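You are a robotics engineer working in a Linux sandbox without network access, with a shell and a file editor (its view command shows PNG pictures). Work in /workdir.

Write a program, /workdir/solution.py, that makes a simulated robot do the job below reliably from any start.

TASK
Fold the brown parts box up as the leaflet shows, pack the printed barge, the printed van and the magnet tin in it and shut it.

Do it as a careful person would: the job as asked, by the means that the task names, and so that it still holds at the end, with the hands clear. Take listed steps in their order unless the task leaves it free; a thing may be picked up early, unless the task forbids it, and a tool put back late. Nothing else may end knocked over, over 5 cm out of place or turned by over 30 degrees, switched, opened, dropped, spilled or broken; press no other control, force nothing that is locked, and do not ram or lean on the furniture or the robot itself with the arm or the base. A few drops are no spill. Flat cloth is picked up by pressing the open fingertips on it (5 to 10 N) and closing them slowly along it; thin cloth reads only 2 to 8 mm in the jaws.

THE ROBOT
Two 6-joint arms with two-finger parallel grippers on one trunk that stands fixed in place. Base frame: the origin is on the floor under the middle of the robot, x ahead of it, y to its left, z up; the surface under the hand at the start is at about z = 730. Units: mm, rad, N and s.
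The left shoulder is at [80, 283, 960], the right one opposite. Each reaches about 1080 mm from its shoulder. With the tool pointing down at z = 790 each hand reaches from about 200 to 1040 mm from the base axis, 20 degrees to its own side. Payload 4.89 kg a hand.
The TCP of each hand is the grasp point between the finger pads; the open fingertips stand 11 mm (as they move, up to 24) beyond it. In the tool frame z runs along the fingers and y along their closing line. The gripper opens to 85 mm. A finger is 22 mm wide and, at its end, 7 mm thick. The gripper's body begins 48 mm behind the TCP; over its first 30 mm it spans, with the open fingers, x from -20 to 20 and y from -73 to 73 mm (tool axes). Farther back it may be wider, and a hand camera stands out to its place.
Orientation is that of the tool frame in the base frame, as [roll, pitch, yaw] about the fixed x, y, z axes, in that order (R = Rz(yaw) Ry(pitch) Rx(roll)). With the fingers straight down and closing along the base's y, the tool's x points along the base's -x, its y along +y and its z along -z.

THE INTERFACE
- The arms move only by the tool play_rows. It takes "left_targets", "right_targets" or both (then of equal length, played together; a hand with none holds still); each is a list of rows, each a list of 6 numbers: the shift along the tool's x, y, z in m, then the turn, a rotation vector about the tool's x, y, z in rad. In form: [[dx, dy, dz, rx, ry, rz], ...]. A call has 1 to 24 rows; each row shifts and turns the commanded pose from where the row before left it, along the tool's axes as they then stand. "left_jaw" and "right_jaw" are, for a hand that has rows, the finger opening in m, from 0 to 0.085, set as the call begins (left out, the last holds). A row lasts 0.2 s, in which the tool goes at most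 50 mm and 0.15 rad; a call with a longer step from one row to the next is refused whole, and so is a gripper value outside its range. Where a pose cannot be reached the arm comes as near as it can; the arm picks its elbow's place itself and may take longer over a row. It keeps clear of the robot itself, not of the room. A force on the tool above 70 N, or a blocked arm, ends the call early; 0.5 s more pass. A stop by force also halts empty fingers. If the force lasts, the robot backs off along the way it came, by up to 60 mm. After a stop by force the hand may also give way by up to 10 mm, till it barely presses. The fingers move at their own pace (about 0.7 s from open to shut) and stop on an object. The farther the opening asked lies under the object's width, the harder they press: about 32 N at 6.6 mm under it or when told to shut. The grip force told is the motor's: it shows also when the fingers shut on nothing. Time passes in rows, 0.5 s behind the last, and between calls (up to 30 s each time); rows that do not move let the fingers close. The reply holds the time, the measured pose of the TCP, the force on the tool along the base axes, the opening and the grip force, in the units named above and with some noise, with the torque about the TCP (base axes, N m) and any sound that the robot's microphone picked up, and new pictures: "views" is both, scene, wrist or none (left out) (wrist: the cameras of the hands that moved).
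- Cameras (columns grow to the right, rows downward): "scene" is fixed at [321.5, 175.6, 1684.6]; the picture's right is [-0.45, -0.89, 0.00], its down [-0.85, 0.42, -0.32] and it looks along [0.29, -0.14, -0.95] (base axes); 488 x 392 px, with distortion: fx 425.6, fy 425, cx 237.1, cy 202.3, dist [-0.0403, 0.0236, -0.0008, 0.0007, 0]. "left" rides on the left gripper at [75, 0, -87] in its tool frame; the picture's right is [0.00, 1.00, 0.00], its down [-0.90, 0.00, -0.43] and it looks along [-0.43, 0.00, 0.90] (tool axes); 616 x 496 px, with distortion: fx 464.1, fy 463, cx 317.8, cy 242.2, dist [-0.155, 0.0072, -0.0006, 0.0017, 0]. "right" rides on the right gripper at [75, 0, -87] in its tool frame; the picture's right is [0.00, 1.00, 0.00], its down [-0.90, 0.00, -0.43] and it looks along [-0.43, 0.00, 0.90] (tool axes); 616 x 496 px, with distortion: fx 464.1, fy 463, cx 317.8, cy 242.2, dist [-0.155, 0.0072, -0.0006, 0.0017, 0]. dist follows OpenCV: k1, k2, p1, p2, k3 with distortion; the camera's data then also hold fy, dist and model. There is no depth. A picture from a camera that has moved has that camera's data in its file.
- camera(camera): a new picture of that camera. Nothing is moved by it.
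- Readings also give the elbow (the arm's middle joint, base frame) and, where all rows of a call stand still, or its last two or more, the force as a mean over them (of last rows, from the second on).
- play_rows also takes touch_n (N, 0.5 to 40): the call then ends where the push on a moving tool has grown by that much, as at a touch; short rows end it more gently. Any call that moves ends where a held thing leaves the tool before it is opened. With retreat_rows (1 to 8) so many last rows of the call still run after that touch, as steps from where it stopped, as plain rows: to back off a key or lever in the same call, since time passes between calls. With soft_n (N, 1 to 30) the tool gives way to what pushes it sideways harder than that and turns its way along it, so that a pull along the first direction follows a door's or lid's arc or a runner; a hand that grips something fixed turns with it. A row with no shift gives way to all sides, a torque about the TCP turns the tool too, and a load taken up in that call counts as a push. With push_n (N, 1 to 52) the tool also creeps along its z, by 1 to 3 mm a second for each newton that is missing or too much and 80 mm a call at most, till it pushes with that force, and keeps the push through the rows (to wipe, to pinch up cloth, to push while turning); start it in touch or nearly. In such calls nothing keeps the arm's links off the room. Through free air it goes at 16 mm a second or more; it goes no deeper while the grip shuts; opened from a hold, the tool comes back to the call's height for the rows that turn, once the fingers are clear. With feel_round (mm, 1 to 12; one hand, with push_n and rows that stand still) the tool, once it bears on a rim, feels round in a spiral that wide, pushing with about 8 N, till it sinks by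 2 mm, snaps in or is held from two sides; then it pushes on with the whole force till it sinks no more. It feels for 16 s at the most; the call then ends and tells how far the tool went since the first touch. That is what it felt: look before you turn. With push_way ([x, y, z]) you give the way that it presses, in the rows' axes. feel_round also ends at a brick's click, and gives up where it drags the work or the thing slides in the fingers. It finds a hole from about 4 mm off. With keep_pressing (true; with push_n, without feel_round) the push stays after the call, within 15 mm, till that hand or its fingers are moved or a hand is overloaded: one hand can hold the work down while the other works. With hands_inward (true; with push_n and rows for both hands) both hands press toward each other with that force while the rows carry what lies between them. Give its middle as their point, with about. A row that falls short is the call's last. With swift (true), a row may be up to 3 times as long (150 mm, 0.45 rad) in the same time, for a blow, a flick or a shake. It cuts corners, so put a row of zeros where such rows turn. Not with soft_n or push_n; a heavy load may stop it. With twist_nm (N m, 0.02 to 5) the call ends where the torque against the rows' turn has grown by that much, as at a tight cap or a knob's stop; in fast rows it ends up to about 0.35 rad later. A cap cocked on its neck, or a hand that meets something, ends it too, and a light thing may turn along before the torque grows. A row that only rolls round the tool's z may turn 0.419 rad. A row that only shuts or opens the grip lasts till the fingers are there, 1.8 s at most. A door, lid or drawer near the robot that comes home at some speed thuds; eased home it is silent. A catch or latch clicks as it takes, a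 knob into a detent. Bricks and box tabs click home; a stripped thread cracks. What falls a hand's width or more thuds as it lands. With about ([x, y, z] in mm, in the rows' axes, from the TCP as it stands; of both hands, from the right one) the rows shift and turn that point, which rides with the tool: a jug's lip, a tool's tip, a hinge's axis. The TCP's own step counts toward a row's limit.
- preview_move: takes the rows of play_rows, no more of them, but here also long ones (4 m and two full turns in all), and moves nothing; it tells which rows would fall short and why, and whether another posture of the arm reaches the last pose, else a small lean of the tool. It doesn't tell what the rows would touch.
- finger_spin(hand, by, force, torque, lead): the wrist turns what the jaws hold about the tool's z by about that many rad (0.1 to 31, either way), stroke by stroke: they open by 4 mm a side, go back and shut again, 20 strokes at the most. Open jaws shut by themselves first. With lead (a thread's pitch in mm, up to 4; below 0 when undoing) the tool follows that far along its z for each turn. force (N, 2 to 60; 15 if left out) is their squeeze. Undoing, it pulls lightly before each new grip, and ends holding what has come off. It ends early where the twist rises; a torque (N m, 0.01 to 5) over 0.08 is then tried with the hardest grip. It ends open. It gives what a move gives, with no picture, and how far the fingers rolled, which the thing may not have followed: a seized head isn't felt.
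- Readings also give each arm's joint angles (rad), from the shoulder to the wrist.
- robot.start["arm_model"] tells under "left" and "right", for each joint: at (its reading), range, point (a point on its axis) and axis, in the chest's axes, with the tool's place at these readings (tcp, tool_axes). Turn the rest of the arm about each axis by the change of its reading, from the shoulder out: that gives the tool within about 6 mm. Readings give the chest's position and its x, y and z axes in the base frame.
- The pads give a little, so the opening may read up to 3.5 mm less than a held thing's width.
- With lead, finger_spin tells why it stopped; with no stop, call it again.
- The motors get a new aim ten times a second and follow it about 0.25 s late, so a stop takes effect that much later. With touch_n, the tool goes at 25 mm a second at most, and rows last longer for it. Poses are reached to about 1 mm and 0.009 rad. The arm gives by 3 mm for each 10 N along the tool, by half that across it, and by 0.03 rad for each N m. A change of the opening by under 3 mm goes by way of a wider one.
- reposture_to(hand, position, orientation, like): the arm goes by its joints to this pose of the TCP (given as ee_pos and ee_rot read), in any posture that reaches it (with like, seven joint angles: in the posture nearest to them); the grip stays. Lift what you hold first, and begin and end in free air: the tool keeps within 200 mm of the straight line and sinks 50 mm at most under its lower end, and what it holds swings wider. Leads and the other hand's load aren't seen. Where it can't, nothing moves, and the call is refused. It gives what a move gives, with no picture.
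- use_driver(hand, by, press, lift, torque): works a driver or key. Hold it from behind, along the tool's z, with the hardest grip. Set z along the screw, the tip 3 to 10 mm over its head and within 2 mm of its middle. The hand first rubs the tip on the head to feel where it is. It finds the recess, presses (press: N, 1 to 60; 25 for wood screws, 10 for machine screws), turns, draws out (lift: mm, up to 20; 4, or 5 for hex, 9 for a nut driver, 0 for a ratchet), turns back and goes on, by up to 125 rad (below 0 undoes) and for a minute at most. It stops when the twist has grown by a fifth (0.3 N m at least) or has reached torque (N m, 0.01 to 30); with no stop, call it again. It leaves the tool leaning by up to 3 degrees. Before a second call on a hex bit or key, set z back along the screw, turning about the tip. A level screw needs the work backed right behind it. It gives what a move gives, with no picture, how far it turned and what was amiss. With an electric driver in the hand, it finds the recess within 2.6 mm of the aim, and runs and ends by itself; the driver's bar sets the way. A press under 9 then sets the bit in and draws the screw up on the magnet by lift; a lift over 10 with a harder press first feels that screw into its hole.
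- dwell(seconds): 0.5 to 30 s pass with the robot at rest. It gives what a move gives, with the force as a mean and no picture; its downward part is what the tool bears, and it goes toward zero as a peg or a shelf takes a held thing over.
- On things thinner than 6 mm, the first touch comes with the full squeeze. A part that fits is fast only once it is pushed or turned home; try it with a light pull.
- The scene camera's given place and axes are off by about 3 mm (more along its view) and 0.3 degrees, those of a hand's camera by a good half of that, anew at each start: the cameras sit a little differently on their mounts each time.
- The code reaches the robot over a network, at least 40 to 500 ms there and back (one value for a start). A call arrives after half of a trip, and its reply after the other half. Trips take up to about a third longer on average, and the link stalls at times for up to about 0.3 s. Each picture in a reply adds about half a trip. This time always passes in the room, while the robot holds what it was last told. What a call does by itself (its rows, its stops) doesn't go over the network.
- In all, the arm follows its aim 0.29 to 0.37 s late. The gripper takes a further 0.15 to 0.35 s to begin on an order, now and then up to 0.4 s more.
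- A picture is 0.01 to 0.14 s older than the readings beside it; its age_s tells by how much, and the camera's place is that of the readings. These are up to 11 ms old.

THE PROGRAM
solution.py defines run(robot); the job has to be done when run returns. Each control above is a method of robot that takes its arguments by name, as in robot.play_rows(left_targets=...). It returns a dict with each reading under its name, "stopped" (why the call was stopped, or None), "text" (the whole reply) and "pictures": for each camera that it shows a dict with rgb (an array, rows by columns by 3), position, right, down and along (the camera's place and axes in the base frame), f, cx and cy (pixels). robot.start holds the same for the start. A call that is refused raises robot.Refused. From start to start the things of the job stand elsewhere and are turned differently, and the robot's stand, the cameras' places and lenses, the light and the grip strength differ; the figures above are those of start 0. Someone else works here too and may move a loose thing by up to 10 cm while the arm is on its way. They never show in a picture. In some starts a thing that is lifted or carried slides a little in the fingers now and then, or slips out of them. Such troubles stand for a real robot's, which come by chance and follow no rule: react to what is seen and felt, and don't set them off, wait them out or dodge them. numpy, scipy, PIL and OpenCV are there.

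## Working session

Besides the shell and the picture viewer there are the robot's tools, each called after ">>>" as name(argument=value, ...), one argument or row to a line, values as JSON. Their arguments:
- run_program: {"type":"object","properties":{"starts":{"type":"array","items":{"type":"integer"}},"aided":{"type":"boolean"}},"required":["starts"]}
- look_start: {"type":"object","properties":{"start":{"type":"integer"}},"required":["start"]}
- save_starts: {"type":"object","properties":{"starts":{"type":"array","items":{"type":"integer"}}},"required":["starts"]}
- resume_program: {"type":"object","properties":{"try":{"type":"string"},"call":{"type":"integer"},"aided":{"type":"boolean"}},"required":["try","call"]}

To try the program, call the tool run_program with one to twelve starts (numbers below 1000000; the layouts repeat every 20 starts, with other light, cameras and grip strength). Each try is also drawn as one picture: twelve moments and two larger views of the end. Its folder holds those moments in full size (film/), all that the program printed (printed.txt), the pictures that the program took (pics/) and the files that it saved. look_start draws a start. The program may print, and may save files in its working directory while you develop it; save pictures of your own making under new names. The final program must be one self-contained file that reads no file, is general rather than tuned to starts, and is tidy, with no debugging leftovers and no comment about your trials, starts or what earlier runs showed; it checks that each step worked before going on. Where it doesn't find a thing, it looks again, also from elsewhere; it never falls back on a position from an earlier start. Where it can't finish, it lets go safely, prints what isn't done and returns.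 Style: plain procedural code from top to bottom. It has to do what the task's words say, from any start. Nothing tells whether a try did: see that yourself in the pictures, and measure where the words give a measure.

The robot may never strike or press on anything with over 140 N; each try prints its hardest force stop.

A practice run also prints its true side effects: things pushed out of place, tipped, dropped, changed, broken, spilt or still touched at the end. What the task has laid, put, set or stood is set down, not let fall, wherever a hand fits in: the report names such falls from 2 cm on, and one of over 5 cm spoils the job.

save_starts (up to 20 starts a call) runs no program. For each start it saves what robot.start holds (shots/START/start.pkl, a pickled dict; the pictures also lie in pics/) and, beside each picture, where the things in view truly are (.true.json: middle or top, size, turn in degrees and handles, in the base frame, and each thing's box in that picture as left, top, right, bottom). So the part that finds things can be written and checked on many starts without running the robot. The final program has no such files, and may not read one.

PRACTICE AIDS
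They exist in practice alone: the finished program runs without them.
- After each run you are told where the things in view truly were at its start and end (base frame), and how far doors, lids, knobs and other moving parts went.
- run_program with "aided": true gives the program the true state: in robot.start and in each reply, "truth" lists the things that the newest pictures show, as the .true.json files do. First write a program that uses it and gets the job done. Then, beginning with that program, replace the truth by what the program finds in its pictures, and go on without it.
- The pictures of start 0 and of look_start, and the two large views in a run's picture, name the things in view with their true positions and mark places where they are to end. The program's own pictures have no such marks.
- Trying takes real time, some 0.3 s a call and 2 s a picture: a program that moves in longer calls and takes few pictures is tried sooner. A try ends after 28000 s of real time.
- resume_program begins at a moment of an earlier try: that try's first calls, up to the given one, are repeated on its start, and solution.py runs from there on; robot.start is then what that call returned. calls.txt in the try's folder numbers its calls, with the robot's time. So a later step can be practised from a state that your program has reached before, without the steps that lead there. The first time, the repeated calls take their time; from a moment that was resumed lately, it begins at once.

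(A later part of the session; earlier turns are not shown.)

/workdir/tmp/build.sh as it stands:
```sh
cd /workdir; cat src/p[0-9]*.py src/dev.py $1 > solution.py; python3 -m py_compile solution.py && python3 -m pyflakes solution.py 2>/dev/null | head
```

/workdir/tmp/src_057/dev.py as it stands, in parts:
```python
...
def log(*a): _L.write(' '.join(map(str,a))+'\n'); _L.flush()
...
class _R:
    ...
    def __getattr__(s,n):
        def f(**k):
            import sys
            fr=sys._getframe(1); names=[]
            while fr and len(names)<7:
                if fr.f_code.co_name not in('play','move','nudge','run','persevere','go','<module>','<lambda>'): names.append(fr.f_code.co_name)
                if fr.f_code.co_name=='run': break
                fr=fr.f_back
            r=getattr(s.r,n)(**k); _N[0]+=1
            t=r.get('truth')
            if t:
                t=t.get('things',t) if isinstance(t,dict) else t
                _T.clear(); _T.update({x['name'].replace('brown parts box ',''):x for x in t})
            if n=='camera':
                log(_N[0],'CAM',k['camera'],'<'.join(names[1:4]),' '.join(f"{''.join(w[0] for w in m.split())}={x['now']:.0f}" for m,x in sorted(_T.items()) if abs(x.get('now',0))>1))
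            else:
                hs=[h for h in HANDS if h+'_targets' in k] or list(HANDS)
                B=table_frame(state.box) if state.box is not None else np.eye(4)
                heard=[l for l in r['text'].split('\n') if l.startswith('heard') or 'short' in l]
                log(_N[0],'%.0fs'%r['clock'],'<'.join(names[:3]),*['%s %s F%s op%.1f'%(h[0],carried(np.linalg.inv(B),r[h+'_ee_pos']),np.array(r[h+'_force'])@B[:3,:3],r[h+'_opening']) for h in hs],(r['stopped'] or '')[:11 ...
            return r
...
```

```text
truly, parts that move: brown parts box left front ear turns from 90 (shut) to 0 (open) degrees: -0 at the start, -0 to -0 on the way, -0 at the end; brown parts box right lid wing turns from 90 (shut) to 0 (open) degrees: 0 at the start, 0 to 0 on the way, 0 at the end; brown parts box lid flap turns from 90 (shut) to 0 (open) degrees: 0 at the start, 0 to 0 on the way, 0 at the end; brown parts box lid turns from 90 (shut) to 0 (open) degrees: -0 at the start, -0 to -0 on the way, -0 at the end; brown parts box right back ear turns from 90 (shut) to 0 (open) degrees: 0 at the start, 0 to 0 on the way, 0 at the end; brown parts box left side turns from 90 (shut) to 0 (open) degrees: 0 at the start, 0 to 0 on the way, 0 at the end; brown parts box back wall turns from 90 (shut) to 0 (open) degrees: -0 at the start, -0 to -0 on the way, -0 at the end; brown parts box inner wall turns from 90 (shut) to 0 (open) degrees: 0 at the start, 0 to 0 on the way, 0 at the end
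solution.py", line 2043, in f
    log(_N[0],'%.0fs'%r['clock'],'<'.join(names[:3]),*['%s %s F%s op%.1f'%(h[0],carried(np.linalg.inv(B),r[h+'_ee_pos']),np.array(r[h+'_force'])@B[:3,:3],r[h+'_opening']) for h in hs],(r['stopped'] or '')[:110],*heard)
                      ~^^^^^^^^^
KeyError: 'clock'

start 146: the program ran to its end; ended at 2 s after 2 calls; force stops 0; side effects: none; picture: runs/058_start146/film.png
truly, at the start (base frame, mm): brown parts box middle [600.0, -71.0, 731.0], turned -22.0 degrees; printed barge middle [479.0, 138.0, 739.0], turned 132.0 degrees; brown parts box inside top [601.0, -69.0, 733.0], turned -22.0 degrees; printed van middle [800.0, -114.0, 739.0], turned -150.0 degrees; magnet tin middle [759.0, -343.0, 738.0], turned -76.0 degrees; brown parts box lid flap middle [690.0, 149.0, 731.0], turned to 0.0 degrees (shut 90.0, open 0.0); parts box leaflet middle [860.0, 228.0, 863.0], turned -46.0 degrees; brown parts box lid middle [662.0, 80.0, 731.0], turned to -0.0 degrees (shut 90.0, open 0.0); brown parts box left lid wing middle [576.0, 118.0, 731.0], turned to 0.0 degrees (shut 90.0, open 0.0); brown parts box right lid wing middle [749.0, 48.0, 731.0], turned to 0.0 degrees (shut 90.0, open 0.0); brown parts box back wall middle [632.0, 7.0, 731.0], turned to -0.0 degrees (shut 90.0, open 0.0); brown parts box left back ear middle [536.0, 46.0, 731.0], turned to 0.0 degrees (shut 90.0, open 0.0); brown parts box right back ear middle [728.0, -33.0, 731.0], turned to 0.0 degrees (shut 90.0, open 0.0); brown parts box inner wall middle [549.0, -196.0, 731.0], turned to 0.0 degrees (shut 90.0, open 0.0); brown parts box wall top middle [559.0, -173.0, 731.0], turned to -0.0 degrees (shut 90.0, open 0.0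); brown parts box left side middle [504.0, -31.0, 731.0], turned to 0.0 degrees (shut 90.0, open 0.0)
truly, at the end (base frame, mm): brown parts box middle [600.0, -71.0, 731.0], turned -22.0 degrees; printed barge middle [479.0, 138.0, 739.0], turned 132.0 degrees; brown parts box inside top [601.0, -69.0, 733.0], turned -22.0 degrees; printed van middle [800.0, -114.0, 739.0], turned -150.0 degrees; magnet tin middle [759.0, -343.0, 738.0], turned -76.0 degrees; parts box leaflet middle [860.0, 228.0, 863.0], turned -46.0 degrees; brown parts box lid flap middle [690.0, 149.0, 731.0], turned to 0.0 degrees (shut 90.0, open 0.0); brown parts box lid middle [662.0, 80.0, 731.0], turned to -0.0 degrees (shut 90.0, open 0.0); brown parts box inner wall middle [549.0, -196.0, 731.0], turned to 0.0 degrees (shut 90.0, open 0.0); brown parts box left lid wing middle [576.0, 118.0, 731.0], turned to 0.0 degrees (shut 90.0, open 0.0); brown parts box right lid wing middle [749.0, 48.0, 731.0], turned to 0.0 degrees (shut 90.0, open 0.0); brown parts box wall top middle [559.0, -173.0, 731.0], turned to -0.0 degrees (shut 90.0, open 0.0); brown parts box back wall middle [632.0, 7.0, 731.0], turned to -0.0 degrees (shut 90.0, open 0.0); brown parts box front wall middle [568.0, -149.0, 731.0], turned to -0.0 degrees (shut 90.0, open 0.0); brown parts box right front ear middle [664.0, -190.0, 731.0], turned to -0.0 degrees (shut 90.0, open 0.0); brown parts box left back ear middle [536.0, 46.0, 731.0], turned to 0.0 degrees (shut 90.0, open 0.0)
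truly, parts that move: brown parts box lid flap turns from 90 (shut) to 0 (open) degrees: 0 at the start, 0 to 0 on the way, 0 at the end; brown parts box lid turns from 90 (shut) to 0 (open) degrees: -0 at the start, -0 to -0 on the way, -0 at the end; brown parts box left lid wing turns from 90 (shut) to 0 (open) degrees: 0 at the start, 0 to 0 on the way, 0 at the end; brown parts box right lid wing turns from 90 (shut) to 0 (open) degrees: 0 at the start, 0 to 0 on the way, 0 at the end; brown parts box back wall turns from 90 (shut) to 0 (open) degrees: -0 at the start, -0 to -0 on the way, -0 at the end; brown parts box left back ear turns from 90 (shut) to 0 (open) degrees: 0 at the start, 0 to 0 on the way, 0 at the end; brown parts box right back ear turns from 90 (shut) to 0 (open) degrees: 0 at the start, 0 to 0 on the way, 0 at the end; brown parts box inner wall turns from 90 (shut) to 0 (open) degrees: 0 at the start, 0 to 0 on the way, 0 at the end
solution.py", line 2043, in f
    log(_N[0],'%.0fs'%r['clock'],'<'.join(names[:3]),*['%s %s F%s op%.1f'%(h[0],carried(np.linalg.inv(B),r[h+'_ee_pos']),np.array(r[h+'_force'])@B[:3,:3],r[h+'_opening']) for h in hs],(r['stopped'] or '')[:110],*heard)
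                      ~^^^^^^^^^
KeyError: 'clock'
```

```bash
cd /workdir; python3 - <<'E'
s=open('src/dev.py').read()
s=s.replace("""            t=r.get('truth')
""","""            if n=='preview_move':
                if 'every row' not in r['text']: log(_N[0],'PREVIEW','<'.join(names[2:6]),r['text'][:150])
                return r
            t=r.get('truth')
""")
open('src/dev.py','w').write(s)
E
sh tmp/build.sh dev/all.py; cat runs/058_start135/calls.txt
```

```text
1 2.3 s play_rows
2 2.4 s preview_move
```

>>> run_program(
  starts=[135,118,103,122,101,104,155,158,153,143,159,146],
  aided=true,
)

```text
start 135: the program ran to its end; ended at 1577 s after 608 calls; force stops 0; side effects: none; picture: runs/059_start135/film.png
truly, at the start (base frame, mm): brown parts box middle [337.0, -354.0, 731.0], turned -52.0 degrees; printed barge middle [416.0, -125.0, 739.0], turned -141.0 degrees; brown parts box inside top [339.0, -353.0, 733.0], turned -52.0 degrees; printed van middle [516.0, -637.0, 739.0], turned -128.0 degrees; magnet tin middle [344.0, -623.0, 738.0], turned -78.0 degrees; brown parts box right side middle [402.0, -436.0, 731.0], turned to 0.0 degrees (shut 90.0, open 0.0); brown parts box right front ear middle [333.0, -489.0, 731.0], turned to -0.0 degrees (shut 90.0, open 0.0); brown parts box right back ear middle [467.0, -384.0, 731.0], turned to 0.0 degrees (shut 90.0, open 0.0); brown parts box front wall middle [271.0, -405.0, 731.0], turned to -0.0 degrees (shut 90.0, open 0.0); brown parts box lid flap middle [525.0, -207.0, 731.0], turned to 0.0 degrees (shut 90.0, open 0.0); brown parts box wall top middle [251.0, -421.0, 731.0], turned to -0.0 degrees (shut 90.0, open 0.0); brown parts box back wall middle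 [404.0, -302.0, 731.0], turned to -0.0 degrees (shut 90.0, open 0.0); brown parts box inner wall middle [231.0, -437.0, 731.0], turned to 0.0 degrees (shut 90.0, open 0.0); brown parts box right lid wing middle [526.0, -325.0, 731.0], turned to 0.0 degrees (shut 90.0, open 0.0); brown parts box left lid wing middle [411.0, -178.0, 731.0], turned to 0.0 degrees (shut 90.0, open 0.0); brown parts box lid middle [466.0, -253.0, 731.0], turned to -0.0 degrees (shut 90.0, open 0.0)
truly, at the end (base frame, mm): brown parts box middle [368.0, -407.0, 731.0], turned -7.0 degrees; printed barge middle [565.0, -330.0, 739.0], turned -144.0 degrees; brown parts box inside top [368.0, -405.0, 733.0], turned -7.0 degrees; printed van middle [391.0, -427.0, 742.0], turned 174.0 degrees; magnet tin middle [344.0, -623.0, 738.0], turned -78.0 degrees; brown parts box right lid wing middle [453.0, -325.0, 826.0], turned to 97.1 degrees (shut 90.0, open 0.0); brown parts box lid flap middle [381.0, -298.0, 889.0], turned to 49.6 degrees (shut 90.0, open 0.0); brown parts box lid middle [380.0, -302.0, 820.0], turned to 28.2 degrees (shut 90.0, open 0.0); brown parts box right back ear middle [430.0, -355.0, 753.0], turned to 87.6 degrees (shut 90.0, open 0.0); brown parts box right side middle [449.0, -416.0, 754.0], turned to 91.1 degrees (shut 90.0, open 0.0); parts box leaflet middle [773.0, -342.0, 863.0], turned -90.0 degrees; brown parts box back wall middle [377.0, -331.0, 748.0], turned to 47.5 degrees (shut 90.0, open 0.0); brown parts box left lid wing middle [304.0, -308.0, 826.0], turned to 96.0 degrees (shut 90.0, open 0.0); brown parts box wall top middle [361.0, -465.0, 777.0], turned to 90.0 degrees (shut 90.0, open 0.0); brown parts box inner wall middle [362.0, -461.0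, 754.0], turned to 89.1 degrees (shut 90.0, open 0.0); brown parts box left back ear middle [320.0, -342.0, 753.0], turned to 87.6 degrees (shut 90.0, open 0.0)
truly, parts that move: brown parts box right side turns from 90 (shut) to 0 (open) degrees: 0 at the start, 0 to 153.4 on the way, 91.1 at the end; brown parts box right front ear turns from 90 (shut) to 0 (open) degrees: -0 at the start, -54.7 to 166.8 on the way, 89.6 at the end; brown parts box right back ear turns from 90 (shut) to 0 (open) degrees: 0 at the start, -54.7 to 162.4 on the way, 87.6 at the end; brown parts box front wall turns from 90 (shut) to 0 (open) degrees: -0 at the start, -0.3 to 90.8 on the way, 89.4 at the end; brown parts box lid flap turns from 90 (shut) to 0 (open) degrees: 0 at the start, 0 to 91.7 on the way, 49.6 at the end; brown parts box wall top turns from 90 (shut) to 0 (open) degrees: -0 at the start, -0 to 95 on the way, 90 at the end; brown parts box back wall turns from 90 (shut) to 0 (open) degrees: -0 at the start, -0.3 to 90.6 on the way, 47.5 at the end; brown parts box inner wall turns from 90 (shut) to 0 (open) degrees: 0 at the start, 0 to 138.7 on the way, 89.1 at the end
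pack: the left hand has no free way
pack: the left hand has no free way
pack: the left hand has no free way
pack: the left hand has no free way
~~~~~~~~^^^^^^^^^^^^^^^^^^^^^^^^^
  File "solution.py", line 1428, in set_down
    travel(hand, raised(target, 64))
    ~~~~~~^^^^^^^^^^^^^^^^^^^^^^^^^^
  File "solution.py", line 1031, in travel
    raise Trouble(f'the {hand} hand has no free way')
<run_path>.Trouble: the left hand has no free way

start 118: the program ran to its end; ended at 1348 s after 504 calls; force stops 0; side effects: none; picture: runs/059_start118/film.png
truly, at the start (base frame, mm): brown parts box middle [600.0, 47.0, 731.0], turned 127.0 degrees; printed barge middle [402.0, 156.0, 739.0], turned -113.0 degrees; brown parts box inside top [599.0, 46.0, 733.0], turned 127.0 degrees; printed van middle [821.0, 76.0, 739.0], turned 130.0 degrees; magnet tin middle [940.0, 43.0, 738.0], turned -134.0 degrees; parts box leaflet middle [886.0, 314.0, 863.0], turned -45.0 degrees; brown parts box right front ear middle [607.0, 183.0, 731.0], turned to -0.0 degrees (shut 90.0, open 0.0); brown parts box left lid wing middle [523.0, -127.0, 731.0], turned to 0.0 degrees (shut 90.0, open 0.0); brown parts box left back ear middle [595.0, -86.0, 731.0], turned to 0.0 degrees (shut 90.0, open 0.0); brown parts box inner wall middle [709.0, 129.0, 731.0], turned to 0.0 degrees (shut 90.0, open 0.0); brown parts box wall top middle [688.0, 113.0, 731.0], turned to -0.0 degrees (shut 90.0, open 0.0); brown parts box front wall middle [667.0, 98.0, 731.0], turned to -0.0 degrees (shut 90.0, open 0.0); brown parts box right side middle [538.0, 131.0, 731.0], turned to -0.0 degrees (shut 90.0, open 0.0); brown parts box left side middle [662.0, -36.0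, 731.0], turned to -0.0 degrees (shut 90.0, open 0.0); brown parts box lid middle [469.0, -50.0, 731.0], turned to -0.0 degrees (shut 90.0, open 0.0); brown parts box lid flap middle [409.0, -95.0, 731.0], turned to -0.0 degrees (shut 90.0, open 0.0)
truly, at the end (base frame, mm): brown parts box middle [626.0, 54.0, 731.0], turned -171.0 degrees; brown parts box inside top [627.0, 53.0, 733.0], turned -171.0 degrees
truly, parts that move: brown parts box right front ear turns from 90 (shut) to 0 (open) degrees: -0 at the start, -58.1 to 160.4 on the way, 89.6 at the end; brown parts box left lid wing turns from 90 (shut) to 0 (open) degrees: 0 at the start, 0 to 167.1 on the way, 96.2 at the end; brown parts box left back ear turns from 90 (shut) to 0 (open) degrees: 0 at the start, -43.5 to 162.2 on the way, 89.3 at the end; brown parts box inner wall turns from 90 (shut) to 0 (open) degrees: 0 at the start, 0 to 104.5 on the way, 86.2 at the end; brown parts box wall top turns from 90 (shut) to 0 (open) degrees: -0 at the start, -0 to 97.1 on the way, 92.9 at the end; brown parts box front wall turns from 90 (shut) to 0 (open) degrees: -0 at the start, -0 to 90.6 on the way, 89.4 at the end; brown parts box right side turns from 90 (shut) to 0 (open) degrees: -0 at the start, -0 to 154.3 on the way, 89.8 at the end; brown parts box left side turns from 90 (shut) to 0 (open) degrees: -0 at the start, -0 to 150.3 on the way, 89.7 at the end
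INJECTED map
lift_flap: the fingers found no table

start 103: the program ran to its end; ended at 1501 s after 530 calls; force stops 0; side effects: none; picture: runs/059_start103/film.png
truly, at the start (base frame, mm): brown parts box middle [586.0, 196.0, 731.0], turned 136.0 degrees; printed barge middle [324.0, 181.0, 739.0], turned 177.0 degrees; brown parts box inside top [585.0, 195.0, 733.0], turned 136.0 degrees; printed van middle [803.0, -25.0, 739.0], turned -148.0 degrees; magnet tin middle [677.0, -3.0, 738.0], turned -104.0 degrees; parts box leaflet middle [813.0, 381.0, 863.0], turned -46.0 degrees; brown parts box left lid wing middle [540.0, 11.0, 731.0], turned to 0.0 degrees (shut 90.0, open 0.0); brown parts box left back ear middle [604.0, 64.0, 731.0], turned to 0.0 degrees (shut 90.0, open 0.0); brown parts box lid flap middle [422.0, 24.0, 731.0], turned to 0.0 degrees (shut 90.0, open 0.0); brown parts box inner wall middle [680.0, 295.0, 731.0], turned to 0.0 degrees (shut 90.0, open 0.0); brown parts box lid middle [474.0, 78.0, 731.0], turned to -0.0 degrees (shut 90.0, open 0.0); brown parts box wall top middle [662.0, 276.0, 731.0], turned to -0.0 degrees (shut 90.0, open 0.0); brown parts box front wall middle [644.0, 257.0, 731.0], turned to -0.0 degrees (shut 90.0, open 0.0); brown parts box right front ear middle [571.0, 331.0, 731.0], turned to -0.0 degrees (shut 90.0, open 0.0); brown parts box back wall middle [528.0, 135.0, 731.0], turned to -0.0 degrees (shut 90.0, open 0.0); brown parts box left side middle [662.0, 124.0, 731.0], turned to 0.0 degrees (shut 90.0, open 0.0)
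truly, at the end (base frame, mm): brown parts box middle [592.0, 218.0, 731.0], turned 162.0 degrees; brown parts box inside top [591.0, 217.0, 733.0], turned 162.0 degrees
truly, parts that move: brown parts box left lid wing turns from 90 (shut) to 0 (open) degrees: 0 at the start, 0 to 167.1 on the way, 96.1 at the end; brown parts box left back ear turns from 90 (shut) to 0 (open) degrees: 0 at the start, -34.9 to 162.8 on the way, 89.3 at the end; brown parts box lid flap turns from 90 (shut) to 0 (open) degrees: 0 at the start, 0 to 115.8 on the way, 88.5 at the end; brown parts box inner wall turns from 90 (shut) to 0 (open) degrees: 0 at the start, 0 to 108.4 on the way, 85 at the end; brown parts box lid turns from 90 (shut) to 0 (open) degrees: -0 at the start, -0.4 to 90.5 on the way, 90.5 at the end; brown parts box wall top turns from 90 (shut) to 0 (open) degrees: -0 at the start, -0 to 97.8 on the way, 94.1 at the end; brown parts box front wall turns from 90 (shut) to 0 (open) degrees: -0 at the start, -0.2 to 90.6 on the way, 89.4 at the end; brown parts box right front ear turns from 90 (shut) to 0 (open) degrees: -0 at the start, -58.5 to 161.6 on the way, 89.6 at the end

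start 122: the program ran to its end; ended at 1363 s after 516 calls; force stops 0; side effects: none; picture: runs/059_start122/film.png
truly, at the start (base frame, mm): brown parts box middle [553.0, -80.0, 731.0], turned -48.0 degrees; printed barge middle [508.0, 214.0, 739.0], turned -103.0 degrees; brown parts box inside top [554.0, -78.0, 733.0], turned -48.0 degrees; printed van middle [780.0, -126.0, 739.0], turned -110.0 degrees; magnet tin middle [693.0, -239.0, 738.0], turned -47.0 degrees; brown parts box left lid wing middle [614.0, 101.0, 731.0], turned to 0.0 degrees (shut 90.0, open 0.0); brown parts box left back ear middle [546.0, 54.0, 731.0], turned to 0.0 degrees (shut 90.0, open 0.0); parts box leaflet middle [777.0, 238.0, 863.0], turned -31.0 degrees; brown parts box left side middle [484.0, -2.0, 731.0], turned to 0.0 degrees (shut 90.0, open 0.0); brown parts box right front ear middle [558.0, -215.0, 731.0], turned to -0.0 degrees (shut 90.0, open 0.0); brown parts box lid middle [675.0, 29.0, 731.0], turned to -0.0 degrees (shut 90.0, open 0.0); brown parts box back wall middle [616.0, -23.0, 731.0], turned to -0.0 degrees (shut 90.0, open 0.0); brown parts box lid flap middle [730.0, 79.0, 731.0], turned to 0.0 degrees (shut 90.0, open 0.0); brown parts box inner wall middle [452.0, -170.0, 731.0], turned to -0.0 degrees (shut 90.0, open 0.0); brown parts box wall top middle [471.0, -153.0, 731.0], turned to -0.0 degrees (shut 90.0, open 0.0); brown parts box right side middle [623.0, -157.0, 731.0], turned to 0.0 degrees (shut 90.0, open 0.0)
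truly, at the end (base frame, mm): brown parts box middle [485.0, -84.0, 731.0], turned -59.0 degrees; printed barge middle [465.0, -49.0, 742.0], turned -149.0 degrees; brown parts box inside top [487.0, -83.0, 733.0], turned -59.0 degrees; printed van middle [485.0, -115.0, 742.0], turned 122.0 degrees; magnet tin middle [522.0, -94.0, 741.0], turned -58.0 degrees
truly, parts that move: brown parts box left lid wing turns from 90 (shut) to 0 (open) degrees: 0 at the start, 0 to 169.8 on the way, 97.3 at the end; brown parts box left back ear turns from 90 (shut) to 0 (open) degrees: 0 at the start, -59.4 to 161.6 on the way, 89.4 at the end; brown parts box left side turns from 90 (shut) to 0 (open) degrees: 0 at the start, 0 to 154.7 on the way, 91 at the end; brown parts box right front ear turns from 90 (shut) to 0 (open) degrees: -0 at the start, -53 to 162.8 on the way, 89.6 at the end; brown parts box lid turns from 90 (shut) to 0 (open) degrees: -0 at the start, -0.2 to 92.2 on the way, 92.2 at the end; brown parts box back wall turns from 90 (shut) to 0 (open) degrees: -0 at the start, -0.2 to 90.6 on the way, 87.1 at the end; brown parts box lid flap turns from 90 (shut) to 0 (open) degrees: 0 at the start, 0 to 109.5 on the way, 87.2 at the end; brown parts box inner wall turns from 90 (shut) to 0 (open) degrees: -0 at the start, -0 to 136.2 on the way, 91.8 at the end
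INJECTED tow (30, -40, 25)

start 101: the program ran to its end; ended at 1190 s after 462 calls; force stops 0; side effects: none; picture: runs/059_start101/film.png
truly, at the start (base frame, mm): brown parts box middle [558.0, -9.0, 731.0], turned -46.0 degrees; printed barge middle [360.0, 94.0, 739.0], turned 172.0 degrees; brown parts box inside top [559.0, -7.0, 733.0], turned -46.0 degrees; printed van middle [674.0, -198.0, 739.0], turned -97.0 degrees; magnet tin middle [844.0, -260.0, 738.0], turned -115.0 degrees; brown parts box left lid wing middle [613.0, 174.0, 731.0], turned to 0.0 degrees (shut 90.0, open 0.0); brown parts box left back ear middle [546.0, 124.0, 731.0], turned to 0.0 degrees (shut 90.0, open 0.0); brown parts box lid middle [676.0, 105.0, 731.0], turned to -0.0 degrees (shut 90.0, open 0.0); brown parts box lid flap middle [729.0, 157.0, 731.0], turned to 0.0 degrees (shut 90.0, open 0.0); brown parts box back wall middle [619.0, 50.0, 731.0], turned to -0.0 degrees (shut 90.0, open 0.0); brown parts box left side middle [486.0, 66.0, 731.0], turned to 0.0 degrees (shut 90.0, open 0.0); parts box leaflet middle [838.0, 245.0, 863.0], turned -44.0 degrees; brown parts box right front ear middle [568.0, -144.0, 731.0], turned to -0.0 degrees (shut 90.0, open 0.0); brown parts box inner wall middle [460.0, -103.0, 731.0], turned to 0.0 degrees (shut 90.0, open 0.0); brown parts box right lid wing middle [742.0, 39.0, 731.0], turned to 0.0 degrees (shut 90.0, open 0.0); brown parts box wall top middle [479.0, -85.0, 731.0], turned to -0.0 degrees (shut 90.0, open 0.0)
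truly, at the end (base frame, mm): brown parts box middle [530.0, -120.0, 731.0], turned -26.0 degrees; printed barge middle [498.0, -100.0, 742.0], turned -116.0 degrees; brown parts box inside top [531.0, -118.0, 733.0], turned -26.0 degrees; printed van middle [549.0, -147.0, 742.0], turned 153.0 degrees; magnet tin middle [564.0, -112.0, 741.0], turned -25.0 degrees
truly, parts that move: brown parts box left lid wing turns from 90 (shut) to 0 (open) degrees: 0 at the start, 0 to 170.2 on the way, 97.8 at the end; brown parts box left back ear turns from 90 (shut) to 0 (open) degrees: 0 at the start, -65 to 162 on the way, 89.4 at the end; brown parts box lid turns from 90 (shut) to 0 (open) degrees: -0 at the start, -0.2 to 93.8 on the way, 93.8 at the end; brown parts box lid flap turns from 90 (shut) to 0 (open) degrees: 0 at the start, 0 to 108.2 on the way, 85.7 at the end; brown parts box back wall turns from 90 (shut) to 0 (open) degrees: -0 at the start, -0.3 to 90.6 on the way, 87.3 at the end; brown parts box left side turns from 90 (shut) to 0 (open) degrees: 0 at the start, 0 to 156.5 on the way, 91 at the end; brown parts box right front ear turns from 90 (shut) to 0 (open) degrees: -0 at the start, -50 to 159.4 on the way, 89.6 at the end; brown parts box inner wall turns from 90 (shut) to 0 (open) degrees: 0 at the start, 0 to 137.9 on the way, 87.7 at the end
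INJECTED tow (30, -40, 20)

start 104: the program ran to its end; ended at 1269 s after 496 calls; force stops 0; side effects: none; picture: runs/059_start104/film.png
truly, at the start (base frame, mm): brown parts box middle [579.0, -155.0, 731.0], turned -36.0 degrees; printed barge middle [545.0, 154.0, 739.0], turned -21.0 degrees; brown parts box inside top [580.0, -153.0, 733.0], turned -36.0 degrees; printed van middle [738.0, -257.0, 739.0], turned -53.0 degrees; magnet tin middle [832.0, -190.0, 738.0], turned 49.0 degrees; brown parts box left lid wing middle [601.0, 34.0, 731.0], turned to 0.0 degrees (shut 90.0, open 0.0); brown parts box left back ear middle [544.0, -26.0, 731.0], turned to 0.0 degrees (shut 90.0, open 0.0); brown parts box right front ear middle [612.0, -286.0, 731.0], turned to -0.0 degrees (shut 90.0, open 0.0); brown parts box inner wall middle [499.0, -265.0, 731.0], turned to -0.0 degrees (shut 90.0, open 0.0); brown parts box lid middle [675.0, -23.0, 731.0], turned to -0.0 degrees (shut 90.0, open 0.0); brown parts box wall top middle [514.0, -244.0, 731.0], turned to -0.0 degrees (shut 90.0, open 0.0); brown parts box lid flap middle [719.0, 38.0, 731.0], turned to 0.0 degrees (shut 90.0, open 0.0); brown parts box front wall middle [530.0, -223.0, 731.0], turned to -0.0 degrees (shut 90.0, open 0.0); brown parts box back wall middle [629.0, -87.0, 731.0], turned to -0.0 degrees (shut 90.0, open 0.0); brown parts box left side middle [495.0, -94.0, 731.0], turned to 0.0 degrees (shut 90.0, open 0.0); brown parts box right side middle [664.0, -216.0, 731.0], turned to 0.0 degrees (shut 90.0, open 0.0)
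truly, at the end (base frame, mm): brown parts box middle [583.0, -169.0, 731.0], turned -37.0 degrees; printed barge middle [551.0, -140.0, 742.0], turned -126.0 degrees; brown parts box inside top [584.0, -167.0, 733.0], turned -37.0 degrees; printed van middle [597.0, -197.0, 742.0], turned -35.0 degrees; magnet tin middle [623.0, -159.0, 741.0], turned 144.0 degrees
truly, parts that move: brown parts box left lid wing turns from 90 (shut) to 0 (open) degrees: 0 at the start, 0 to 166.7 on the way, 95.4 at the end; brown parts box left back ear turns from 90 (shut) to 0 (open) degrees: 0 at the start, -50.8 to 160.2 on the way, 89.4 at the end; brown parts box right front ear turns from 90 (shut) to 0 (open) degrees: -0 at the start, -63.6 to 161 on the way, 89.6 at the end; brown parts box inner wall turns from 90 (shut) to 0 (open) degrees: -0 at the start, -0 to 139 on the way, 93.9 at the end; brown parts box lid turns from 90 (shut) to 0 (open) degrees: -0 at the start, -0.2 to 93.7 on the way, 93.7 at the end; brown parts box wall top turns from 90 (shut) to 0 (open) degrees: -0 at the start, -0 to 87.9 on the way, 85.2 at the end; brown parts box lid flap turns from 90 (shut) to 0 (open) degrees: 0 at the start, 0 to 111.1 on the way, 85.8 at the end; brown parts box front wall turns from 90 (shut) to 0 (open) degrees: -0 at the start, -0.1 to 90.9 on the way, 89.4 at the end
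INJECTED not shut; seen as shut: True
shut_lid: injected
INJECTED not shut; seen as shut: True
shut_lid: injected

start 155: the program ran to its end; ended at 1657 s after 609 calls; force stops 0; side effects: none; picture: runs/059_start155/film.png
truly, at the start (base frame, mm): brown parts box middle [337.0, -354.0, 731.0], turned -52.0 degrees; printed barge middle [416.0, -125.0, 739.0], turned -141.0 degrees; brown parts box inside top [339.0, -353.0, 733.0], turned -52.0 degrees; printed van middle [516.0, -637.0, 739.0], turned -128.0 degrees; magnet tin middle [344.0, -623.0, 738.0], turned -78.0 degrees; brown parts box lid flap middle [525.0, -207.0, 731.0], turned to 0.0 degrees (shut 90.0, open 0.0); brown parts box left lid wing middle [411.0, -178.0, 731.0], turned to 0.0 degrees (shut 90.0, open 0.0); brown parts box right side middle [402.0, -436.0, 731.0], turned to 0.0 degrees (shut 90.0, open 0.0); brown parts box right front ear middle [333.0, -489.0, 731.0], turned to -0.0 degrees (shut 90.0, open 0.0); brown parts box lid middle [466.0, -253.0, 731.0], turned to -0.0 degrees (shut 90.0, open 0.0); brown parts box right back ear middle [467.0, -384.0, 731.0], turned to 0.0 degrees (shut 90.0, open 0.0); yellow tray middle [405.0, -825.0, 742.0], turned -90.0 degrees; parts box leaflet middle [773.0, -342.0, 863.0], turned -90.0 degrees; vat film leaflet middle [764.0, -820.0, 863.0], turned -90.0 degrees; brown parts box right lid wing middle [526.0, -325.0, 731.0], turned to 0.0 degrees (shut 90.0, open 0.0); brown parts box left back ear middle [339.0, -220.0, 731.0], turned to 0.0 degrees (shut 90.0, open 0.0)
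truly, at the end (base frame, mm): brown parts box middle [384.0, -414.0, 731.0], turned -33.0 degrees; printed barge middle [354.0, -386.0, 742.0], turned -124.0 degrees; brown parts box inside top [384.0, -413.0, 733.0], turned -33.0 degrees; printed van middle [398.0, -441.0, 742.0], turned -32.0 degrees; magnet tin middle [420.0, -408.0, 741.0], turned -33.0 degrees; yellow tray middle [405.0, -825.0, 742.0], turned -90.0 degrees; thumb nut middle [433.0, -989.0, 832.0], turned -90.0 degrees
truly, parts that move: brown parts box lid flap turns from 90 (shut) to 0 (open) degrees: 0 at the start, 0 to 113.6 on the way, 87.3 at the end; brown parts box left lid wing turns from 90 (shut) to 0 (open) degrees: 0 at the start, 0 to 167.4 on the way, 96 at the end; brown parts box right side turns from 90 (shut) to 0 (open) degrees: 0 at the start, 0 to 156.3 on the way, 90.9 at the end; brown parts box right front ear turns from 90 (shut) to 0 (open) degrees: -0 at the start, -64.3 to 163.2 on the way, 89.6 at the end; brown parts box lid turns from 90 (shut) to 0 (open) degrees: -0 at the start, -0.3 to 92 on the way, 92 at the end; brown parts box right back ear turns from 90 (shut) to 0 (open) degrees: 0 at the start, -64.3 to 161 on the way, 89.4 at the end; brown parts box right lid wing turns from 90 (shut) to 0 (open) degrees: 0 at the start, 0 to 170.1 on the way, 97.4 at the end; brown parts box left back ear turns from 90 (shut) to 0 (open) degrees: 0 at the start, -56.6 to 162.1 on the way, 89.4 at the end
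pack: the fingers missed the barge

start 158: the program ran to its end; ended at 1373 s after 492 calls; force stops 0; side effects: none; picture: runs/059_start158/film.png
truly, at the start (base frame, mm): brown parts box middle [600.0, 47.0, 731.0], turned 127.0 degrees; printed barge middle [402.0, 156.0, 739.0], turned -113.0 degrees; brown parts box inside top [599.0, 46.0, 733.0], turned 127.0 degrees; printed van middle [821.0, 76.0, 739.0], turned 130.0 degrees; magnet tin middle [940.0, 43.0, 738.0], turned -134.0 degrees; brown parts box right front ear middle [607.0, 183.0, 731.0], turned to -0.0 degrees (shut 90.0, open 0.0); brown parts box right side middle [538.0, 131.0, 731.0], turned to -0.0 degrees (shut 90.0, open 0.0); brown parts box right back ear middle [471.0, 81.0, 731.0], turned to 0.0 degrees (shut 90.0, open 0.0); brown parts box front wall middle [667.0, 98.0, 731.0], turned to -0.0 degrees (shut 90.0, open 0.0); brown parts box wall top middle [688.0, 113.0, 731.0], turned to -0.0 degrees (shut 90.0, open 0.0); brown parts box inner wall middle [709.0, 129.0, 731.0], turned to 0.0 degrees (shut 90.0, open 0.0); brown parts box back wall middle [532.0, -3.0, 731.0], turned to -0.0 degrees (shut 90.0, open 0.0); brown parts box left back ear middle [595.0, -86.0, 731.0], turned to 0.0 degrees (shut 90.0, open 0.0); brown parts box right lid wing middle [411.0, 23.0, 731.0], turned to 0.0 degrees (shut 90.0, open 0.0); brown parts box left lid wing middle [523.0, -127.0, 731.0], turned to 0.0 degrees (shut 90.0, open 0.0); brown parts box left side middle [662.0, -36.0, 731.0], turned to -0.0 degrees (shut 90.0, open 0.0)
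truly, at the end (base frame, mm): brown parts box middle [707.0, 107.0, 731.0], turned 153.0 degrees; brown parts box inside top [707.0, 105.0, 733.0], turned 153.0 degrees
truly, parts that move: brown parts box right front ear turns from 90 (shut) to 0 (open) degrees: -0 at the start, -41.2 to 157.8 on the way, 89.6 at the end; brown parts box right side turns from 90 (shut) to 0 (open) degrees: -0 at the start, -0 to 149.7 on the way, 90.9 at the end; brown parts box right back ear turns from 90 (shut) to 0 (open) degrees: 0 at the start, -41.2 to 160 on the way, 89.4 at the end; brown parts box front wall turns from 90 (shut) to 0 (open) degrees: -0 at the start, -0.2 to 90.9 on the way, 89.4 at the end; brown parts box wall top turns from 90 (shut) to 0 (open) degrees: -0 at the start, -0 to 95.3 on the way, 91.6 at the end; brown parts box inner wall turns from 90 (shut) to 0 (open) degrees: 0 at the start, 0 to 136.6 on the way, 87.5 at the end; brown parts box back wall turns from 90 (shut) to 0 (open) degrees: -0 at the start, -0.6 to 90.6 on the way, 87 at the end; brown parts box left back ear turns from 90 (shut) to 0 (open) degrees: 0 at the start, -58.6 to 155.1 on the way, 89.4 at the end

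start 153: the program ran to its end; ended at 1239 s after 492 calls; force stops 0; side effects: none; picture: runs/059_start153/film.png
truly, at the start (base frame, mm): brown parts box middle [403.0, 25.0, 731.0], turned -79.0 degrees; printed barge middle [413.0, 232.0, 739.0], turned -52.0 degrees; brown parts box inside top [404.0, 25.0, 733.0], turned -79.0 degrees; printed van middle [350.0, -232.0, 739.0], turned -60.0 degrees; magnet tin middle [505.0, -166.0, 738.0], turned -91.0 degrees; parts box leaflet middle [803.0, 69.0, 863.0], turned -88.0 degrees; vat film leaflet middle [814.0, -420.0, 863.0], turned -90.0 degrees; brown parts box left lid wing middle [548.0, 148.0, 731.0], turned to 0.0 degrees (shut 90.0, open 0.0); brown parts box lid flap middle [636.0, 70.0, 731.0], turned to 0.0 degrees (shut 90.0, open 0.0); yellow tray middle [455.0, -425.0, 742.0], turned -90.0 degrees; brown parts box lid middle [563.0, 56.0, 731.0], turned to -0.0 degrees (shut 90.0, open 0.0); brown parts box left back ear middle [465.0, 143.0, 731.0], turned to 0.0 degrees (shut 90.0, open 0.0); brown parts box right lid wing middle [583.0, -36.0, 731.0], turned to 0.0 degrees (shut 90.0, open 0.0); brown parts box right back ear middle [504.0, -62.0, 731.0], turned to 0.0 degrees (shut 90.0, open 0.0); brown parts box back wall middle [485.0, 41.0, 731.0], turned to -0.0 degrees (shut 90.0, open 0.0); brown parts box right side middle [422.0, -78.0, 731.0], turned to 0.0 degrees (shut 90.0, open 0.0)
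truly, at the end (base frame, mm): thumb nut middle [483.0, -589.0, 832.0], turned -90.0 degrees; yellow tray middle [455.0, -425.0, 742.0], turned -90.0 degrees; vat frame middle [483.0, -675.0, 809.0], turned -90.0 degrees; new film middle [473.0, -675.0, 800.0], turned -90.0 degrees; thumb nut middle [483.0, -761.0, 832.0], turned -90.0 degrees; small printer middle [505.0, -675.0, 837.0], turned -90.0 degrees
truly, parts that move: brown parts box left lid wing turns from 90 (shut) to 0 (open) degrees: 0 at the start, 0 to 168 on the way, 96 at the end; brown parts box lid flap turns from 90 (shut) to 0 (open) degrees: 0 at the start, 0 to 112.7 on the way, 87.4 at the end; brown parts box lid turns from 90 (shut) to 0 (open) degrees: -0 at the start, -0.3 to 91.9 on the way, 91.9 at the end; brown parts box left back ear turns from 90 (shut) to 0 (open) degrees: 0 at the start, -60 to 163.7 on the way, 89.4 at the end; brown parts box right lid wing turns from 90 (shut) to 0 (open) degrees: 0 at the start, 0 to 169 on the way, 96.5 at the end; brown parts box right back ear turns from 90 (shut) to 0 (open) degrees: 0 at the start, -59.6 to 161 on the way, 89.4 at the end; brown parts box back wall turns from 90 (shut) to 0 (open) degrees: -0 at the start, -0.7 to 90.6 on the way, 87.1 at the end; brown parts box right side turns from 90 (shut) to 0 (open) degrees: 0 at the start, 0 to 154.8 on the way, 90.9 at the end

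start 143: the program ran to its end; ended at 1481 s after 557 calls; force stops 0; side effects: none; picture: runs/059_start143/film.png
truly, at the start (base frame, mm): brown parts box middle [586.0, 196.0, 731.0], turned 136.0 degrees; printed barge middle [324.0, 181.0, 739.0], turned 177.0 degrees; brown parts box inside top [585.0, 195.0, 733.0], turned 136.0 degrees; printed van middle [803.0, -25.0, 739.0], turned -148.0 degrees; magnet tin middle [677.0, -3.0, 738.0], turned -104.0 degrees; brown parts box right side middle [511.0, 268.0, 731.0], turned to 0.0 degrees (shut 90.0, open 0.0); brown parts box right front ear middle [571.0, 331.0, 731.0], turned to -0.0 degrees (shut 90.0, open 0.0); brown parts box right back ear middle [453.0, 207.0, 731.0], turned to 0.0 degrees (shut 90.0, open 0.0); brown parts box front wall middle [644.0, 257.0, 731.0], turned to -0.0 degrees (shut 90.0, open 0.0); brown parts box wall top middle [662.0, 276.0, 731.0], turned to -0.0 degrees (shut 90.0, open 0.0); brown parts box inner wall middle [680.0, 295.0, 731.0], turned to 0.0 degrees (shut 90.0, open 0.0); brown parts box back wall middle [528.0, 135.0, 731.0], turned to -0.0 degrees (shut 90.0, open 0.0); brown parts box right lid wing middle [404.0, 140.0, 731.0], turned to 0.0 degrees (shut 90.0, open 0.0); brown parts box left side middle [662.0, 124.0, 731.0], turned to 0.0 degrees (shut 90.0, open 0.0); parts box leaflet middle [813.0, 381.0, 863.0], turned -46.0 degrees; brown parts box lid middle [474.0, 78.0, 731.0], turned to -0.0 degrees (shut 90.0, open 0.0)
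truly, at the end (base frame, mm): brown parts box middle [572.0, 256.0, 731.0], turned 165.0 degrees; brown parts box inside top [571.0, 254.0, 733.0], turned 165.0 degrees
truly, parts that move: brown parts box right side turns from 90 (shut) to 0 (open) degrees: 0 at the start, 0 to 153.1 on the way, 89.7 at the end; brown parts box right front ear turns from 90 (shut) to 0 (open) degrees: -0 at the start, -54 to 161.8 on the way, 89.6 at the end; brown parts box right back ear turns from 90 (shut) to 0 (open) degrees: 0 at the start, -54 to 159.3 on the way, 89.4 at the end; brown parts box front wall turns from 90 (shut) to 0 (open) degrees: -0 at the start, -0.1 to 90.5 on the way, 89.4 at the end; brown parts box wall top turns from 90 (shut) to 0 (open) degrees: -0 at the start, -0 to 97.2 on the way, 93.4 at the end; brown parts box inner wall turns from 90 (shut) to 0 (open) degrees: 0 at the start, 0 to 103.8 on the way, 85.7 at the end; brown parts box back wall turns from 90 (shut) to 0 (open) degrees: -0 at the start, -0.7 to 90.6 on the way, 87.2 at the end; brown parts box right lid wing turns from 90 (shut) to 0 (open) degrees: 0 at the start, 0 to 166.8 on the way, 95.5 at the end
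pack: the fingers missed the van

start 159: the program ran to its end; ended at 1437 s after 517 calls; force stops 0; side effects: none; picture: runs/059_start159/film.png
truly, at the start (base frame, mm): brown parts box middle [726.0, 23.0, 731.0], turned 53.0 degrees; printed barge middle [433.0, 63.0, 739.0], turned -16.0 degrees; brown parts box inside top [725.0, 24.0, 733.0], turned 53.0 degrees; printed van middle [821.0, -201.0, 739.0], turned -77.0 degrees; magnet tin middle [701.0, -188.0, 738.0], turned 65.0 degrees; brown parts box left front ear middle [734.0, -112.0, 731.0], turned to -0.0 degrees (shut 90.0, open 0.0); brown parts box right lid wing middle [649.0, 197.0, 731.0], turned to 0.0 degrees (shut 90.0, open 0.0); brown parts box lid flap middle [535.0, 165.0, 731.0], turned to 0.0 degrees (shut 90.0, open 0.0); brown parts box lid middle [595.0, 120.0, 731.0], turned to -0.0 degrees (shut 90.0, open 0.0); parts box leaflet middle [880.0, 278.0, 863.0], turned -42.0 degrees; brown parts box right back ear middle [721.0, 157.0, 731.0], turned to 0.0 degrees (shut 90.0, open 0.0); brown parts box left side middle [664.0, -60.0, 731.0], turned to 0.0 degrees (shut 90.0, open 0.0); brown parts box back wall middle [659.0, 73.0, 731.0], turned to -0.0 degrees (shut 90.0, open 0.0); brown parts box inner wall middle [835.0, -58.0, 731.0], turned to 0.0 degrees (shut 90.0, open 0.0); brown parts box wall top middle [815.0, -42.0, 731.0], turned to -0.0 degrees (shut 90.0, open 0.0); brown parts box front wall middle [794.0, -27.0, 731.0], turned to -0.0 degrees (shut 90.0, open 0.0)
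truly, at the end (base frame, mm): brown parts box middle [673.0, 23.0, 731.0], turned 51.0 degrees
truly, parts that move: brown parts box left front ear turns from 90 (shut) to 0 (open) degrees: -0 at the start, -28 to 160.4 on the way, 89.6 at the end; brown parts box right lid wing turns from 90 (shut) to 0 (open) degrees: 0 at the start, 0 to 168.1 on the way, 96.8 at the end; brown parts box lid flap turns from 90 (shut) to 0 (open) degrees: 0 at the start, 0 to 116.1 on the way, 88.4 at the end; brown parts box lid turns from 90 (shut) to 0 (open) degrees: -0 at the start, -0.2 to 90.6 on the way, 90.6 at the end; brown parts box right back ear turns from 90 (shut) to 0 (open) degrees: 0 at the start, -48.6 to 157.6 on the way, 89.4 at the end; brown parts box left side turns from 90 (shut) to 0 (open) degrees: 0 at the start, 0 to 146.7 on the way, 90.5 at the end; brown parts box back wall turns from 90 (shut) to 0 (open) degrees: -0 at the start, -0.4 to 90.6 on the way, 87 at the end; brown parts box inner wall turns from 90 (shut) to 0 (open) degrees: 0 at the start, 0 to 137 on the way, 88.6 at the end

start 146: the program ran to its end; ended at 1054 s after 447 calls; force stops 0; side effects: none; picture: runs/059_start146/film.png
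truly, at the start (base frame, mm): brown parts box middle [600.0, -71.0, 731.0], turned -22.0 degrees; printed barge middle [479.0, 138.0, 739.0], turned 132.0 degrees; brown parts box inside top [601.0, -69.0, 733.0], turned -22.0 degrees; printed van middle [800.0, -114.0, 739.0], turned -150.0 degrees; magnet tin middle [759.0, -343.0, 738.0], turned -76.0 degrees; brown parts box lid flap middle [690.0, 149.0, 731.0], turned to 0.0 degrees (shut 90.0, open 0.0); parts box leaflet middle [860.0, 228.0, 863.0], turned -46.0 degrees; brown parts box lid middle [662.0, 80.0, 731.0], turned to -0.0 degrees (shut 90.0, open 0.0); brown parts box left lid wing middle [576.0, 118.0, 731.0], turned to 0.0 degrees (shut 90.0, open 0.0); brown parts box right lid wing middle [749.0, 48.0, 731.0], turned to 0.0 degrees (shut 90.0, open 0.0); brown parts box back wall middle [632.0, 7.0, 731.0], turned to -0.0 degrees (shut 90.0, open 0.0); brown parts box left back ear middle [536.0, 46.0, 731.0], turned to 0.0 degrees (shut 90.0, open 0.0); brown parts box right back ear middle [728.0, -33.0, 731.0], turned to 0.0 degrees (shut 90.0, open 0.0); brown parts box inner wall middle [549.0, -196.0, 731.0], turned to 0.0 degrees (shut 90.0, open 0.0); brown parts box wall top middle [559.0, -173.0, 731.0], turned to -0.0 degrees (shut 90.0, open 0.0); brown parts box left side middle [504.0, -31.0, 731.0], turned to 0.0 degrees (shut 90.0, open 0.0)
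truly, at the end (base frame, mm): brown parts box middle [610.0, -163.0, 731.0], turned -23.0 degrees; printed barge middle [574.0, -145.0, 742.0], turned 67.0 degrees; brown parts box inside top [610.0, -161.0, 733.0], turned -23.0 degrees; printed van middle [628.0, -189.0, 742.0], turned 157.0 degrees; magnet tin middle [646.0, -151.0, 741.0], turned -24.0 degrees
truly, parts that move: brown parts box lid flap turns from 90 (shut) to 0 (open) degrees: 0 at the start, 0 to 116.6 on the way, 48.2 at the end; brown parts box lid turns from 90 (shut) to 0 (open) degrees: -0 at the start, -0.2 to 83.8 on the way, 47.9 at the end; brown parts box left lid wing turns from 90 (shut) to 0 (open) degrees: 0 at the start, 0 to 164.8 on the way, 94 at the end; brown parts box right lid wing turns from 90 (shut) to 0 (open) degrees: 0 at the start, 0 to 168.3 on the way, 96.1 at the end; brown parts box back wall turns from 90 (shut) to 0 (open) degrees: -0 at the start, -0.5 to 90.6 on the way, 51.5 at the end; brown parts box left back ear turns from 90 (shut) to 0 (open) degrees: 0 at the start, -31.4 to 161.7 on the way, 87.4 at the end; brown parts box right back ear turns from 90 (shut) to 0 (open) degrees: 0 at the start, -66.8 to 158 on the way, 89.5 at the end; brown parts box inner wall turns from 90 (shut) to 0 (open) degrees: 0 at the start, 0 to 136.1 on the way, 86.7 at the end
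```

```bash
cd /workdir; sed -n '/CHECKPOINT j12/,$p' runs/059_start146/log.txt | cut -c1-170; sed -n '/CHECKPOINT j12/,$p' runs/059_start104/log.txt | cut -c1-170 | head -12; echo; for f in runs/059_*/log.txt; do echo $f $(grep -B3 "LID" $f | grep "fit" | cut -c8-12); done; ls runs/059_start146/pics | tail -5
```

```text
== CHECKPOINT j12 call 411
   PLACE [ 611.2 -153.6  336.8] [0. 0. 0.] 0s
413 979s retreat<glide<travel r [  -0.6 -100.   134.6] F[ 0.1 -0.5  0. ] op0.0 
414 981s retreat<glide<travel r [  -1.6 -104.3  129. ] F[0.7 0.7 0. ] op0.0 
415 984s pin<begin<shut_lid r [  1.2 -68.3  78.6] F[ 0.7 -1.   0.2] op0.0 
416 985s pin<begin<shut_lid r [  1.4 -68.5  71.5] F[-4.6  0.3 26.1] op0.0 
418 992s retreat<glide<travel l [-55.8  63.6 240.3] F[ 0.9 -0.4 -0.5] op0.1 
419 994s retreat<glide<travel l [ -3.6  19.6 232.1] F[-0.3  0.4  0.5] op0.1 
420 CAM left look_from<begin<shut_lid bw=46 fw=89 iw=87 lbe=87 lfe=90 ls=91 lf=49 rbe=86 rfe=90 rs=90 wt=92
   fit 0.90 [ 612.8 -152.5  336.9] {} 0.6s
   SEE left True  err [0.8 2.5] -0.1
424 999s retreat<glide<travel l [  1.2 159.3 113.5] F[-0.4  1.   0.9] op0.1 
425 1002s retreat<glide<shut_lid l [  0.9 132.6  62.4] F[-0.6  0.1  0.4] op0.1 
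426 1007s shut_lid l [ 1.1 38.1 98.6] F[0.1 0.8 0.3] op0.1 
427 1008s shut_lid l [ -0.   34.  100.6] F[0.5 1.4 1. ] op0.1 
428 1010s retreat<unpin<shut_lid r [ -0.4 -69.9  86.6] F[-0.5  0.2 -0.1] op0.0 
429 1012s retreat<glide<shut_lid r [  0.6 -87.6 102.9] F[ 0.1 -0.1 -0.9] op0.0 
430 1014s retreat<glide<shut_lid r [ -0.1 -98.6 107.8] F[ 0.1 -0.5 -0.4] op0.0 
431 1018s shut_lid r [ -1.1 -60.6  74.1] F[-0.2 -2.6  0.3] op0.0 
432 1021s shut_lid l [ 1.1 26.3 86.9] F[-0.6  2.9  7.6] op0.1 
433 1024s retreat<glide<shut_lid r [  -0.  -119.1  106. ] F[-0.7  0.3 -0.6] op0.0 
434 1026s shut_lid l [ 0.5 17.9 77.4] F[-2.1  2.4  7.3] op0.1 
435 1029s wait<shut_lid l [ 0.6 17.5 77.4] F[0.3 2.5 5.7] op0.1 r [  -0.1 -119.   106. ] F[-0.3 -0.5  0. ] op0.0 
436 1031s shut_lid l [ 0.5 16.  91.1] F[-1.2  1.2  1.4] op0.1 
437 1033s retreat<withdraw<shut_lid l [ -1.1  15.8 160.6] F[ 0.1 -0.8 -0.1] op0.1 
439 1039s retreat<glide<travel l [-500.6  439.4  311.3] F[-0.  -0.8 -0.8] op0.1 
440 1040s retreat<glide<travel l [-525.3  460.6  318.8] F[-0.5 -0.1  0.7] op0.1 
442 1046s retreat<glide<travel r [-116.6  -13.7  191. ] F[ 0.4 -0.6  1.3] op85.1 
443 1048s retreat<glide<travel r [-128.8   -0.3  202.2] F[0.7 0.4 0.3] op85.1 
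444 CAM right look_from<lid_is_down<g bw=52 fw=89 iw=87 lbe=87 lfe=90 llw=94 ls=91 l=48 lf=48 rlw=96 wt=92
   fit 0.42 [ 611.  -158.9  333.8] {} 0.4s
   fit 0.63 [ 609.1 -160.9  335.8] {} 0.3s
   SEE right True  err [-0.9  2.1] -1.2
   LID True
== CHECKPOINT j13 call 444
446 1054s retreat<glide<travel r [-146.2 -411.7  324. ] F[-0.8  0.5  0.6] op85.1 
== CHECKPOINT j14 call 446
447 CAM scene  
== CHECKPOINT j12 call 441
   PLACE [ 583.6 -164.8  323.2] [0. 0. 0.] 0s
443 1137s retreat<glide<travel r [-130.6    0.1  204.4] F[-0.2  0.5  0.2] op84.7 
444 CAM right look_from<lid_is_down<g bw=47 fw=89 iw=94 lbe=87 lfe=90 llw=96 ls=91 l=27 lf=50 rlw=97 wt=85
   fit 0.60 [ 584.5 -162.9  322.4] {} 0.3s
   fit 0.57 [ 584.8 -162.8  321.9] {} 0.3s
   SEE right True  err [0.5 3.1] -0.6
   LID True
!! INJECTED not shut; seen as shut: True
!! shut_lid: injected
446 1144s retreat<glide<travel r [  22.9 -610.2  320. ] F[-0.4  0.2  0.3] op84.7 
447 CAM scene look_again 

runs/059_start101/log.txt 0.95
runs/059_start103/log.txt 0.96
runs/059_start104/log.txt 0.60 0.57 0.64 0.58 0.95
runs/059_start118/log.txt 0.96
runs/059_start122/log.txt 0.96
runs/059_start135/log.txt
runs/059_start143/log.txt 0.96
runs/059_start146/log.txt 0.42 0.63
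runs/059_start153/log.txt 0.95
runs/059_start155/log.txt 0.96
runs/059_start158/log.txt 0.92
runs/059_start159/log.txt 0.95
473_left.png
498_right.json
498_right.png
502_scene.json
502_scene.png
```

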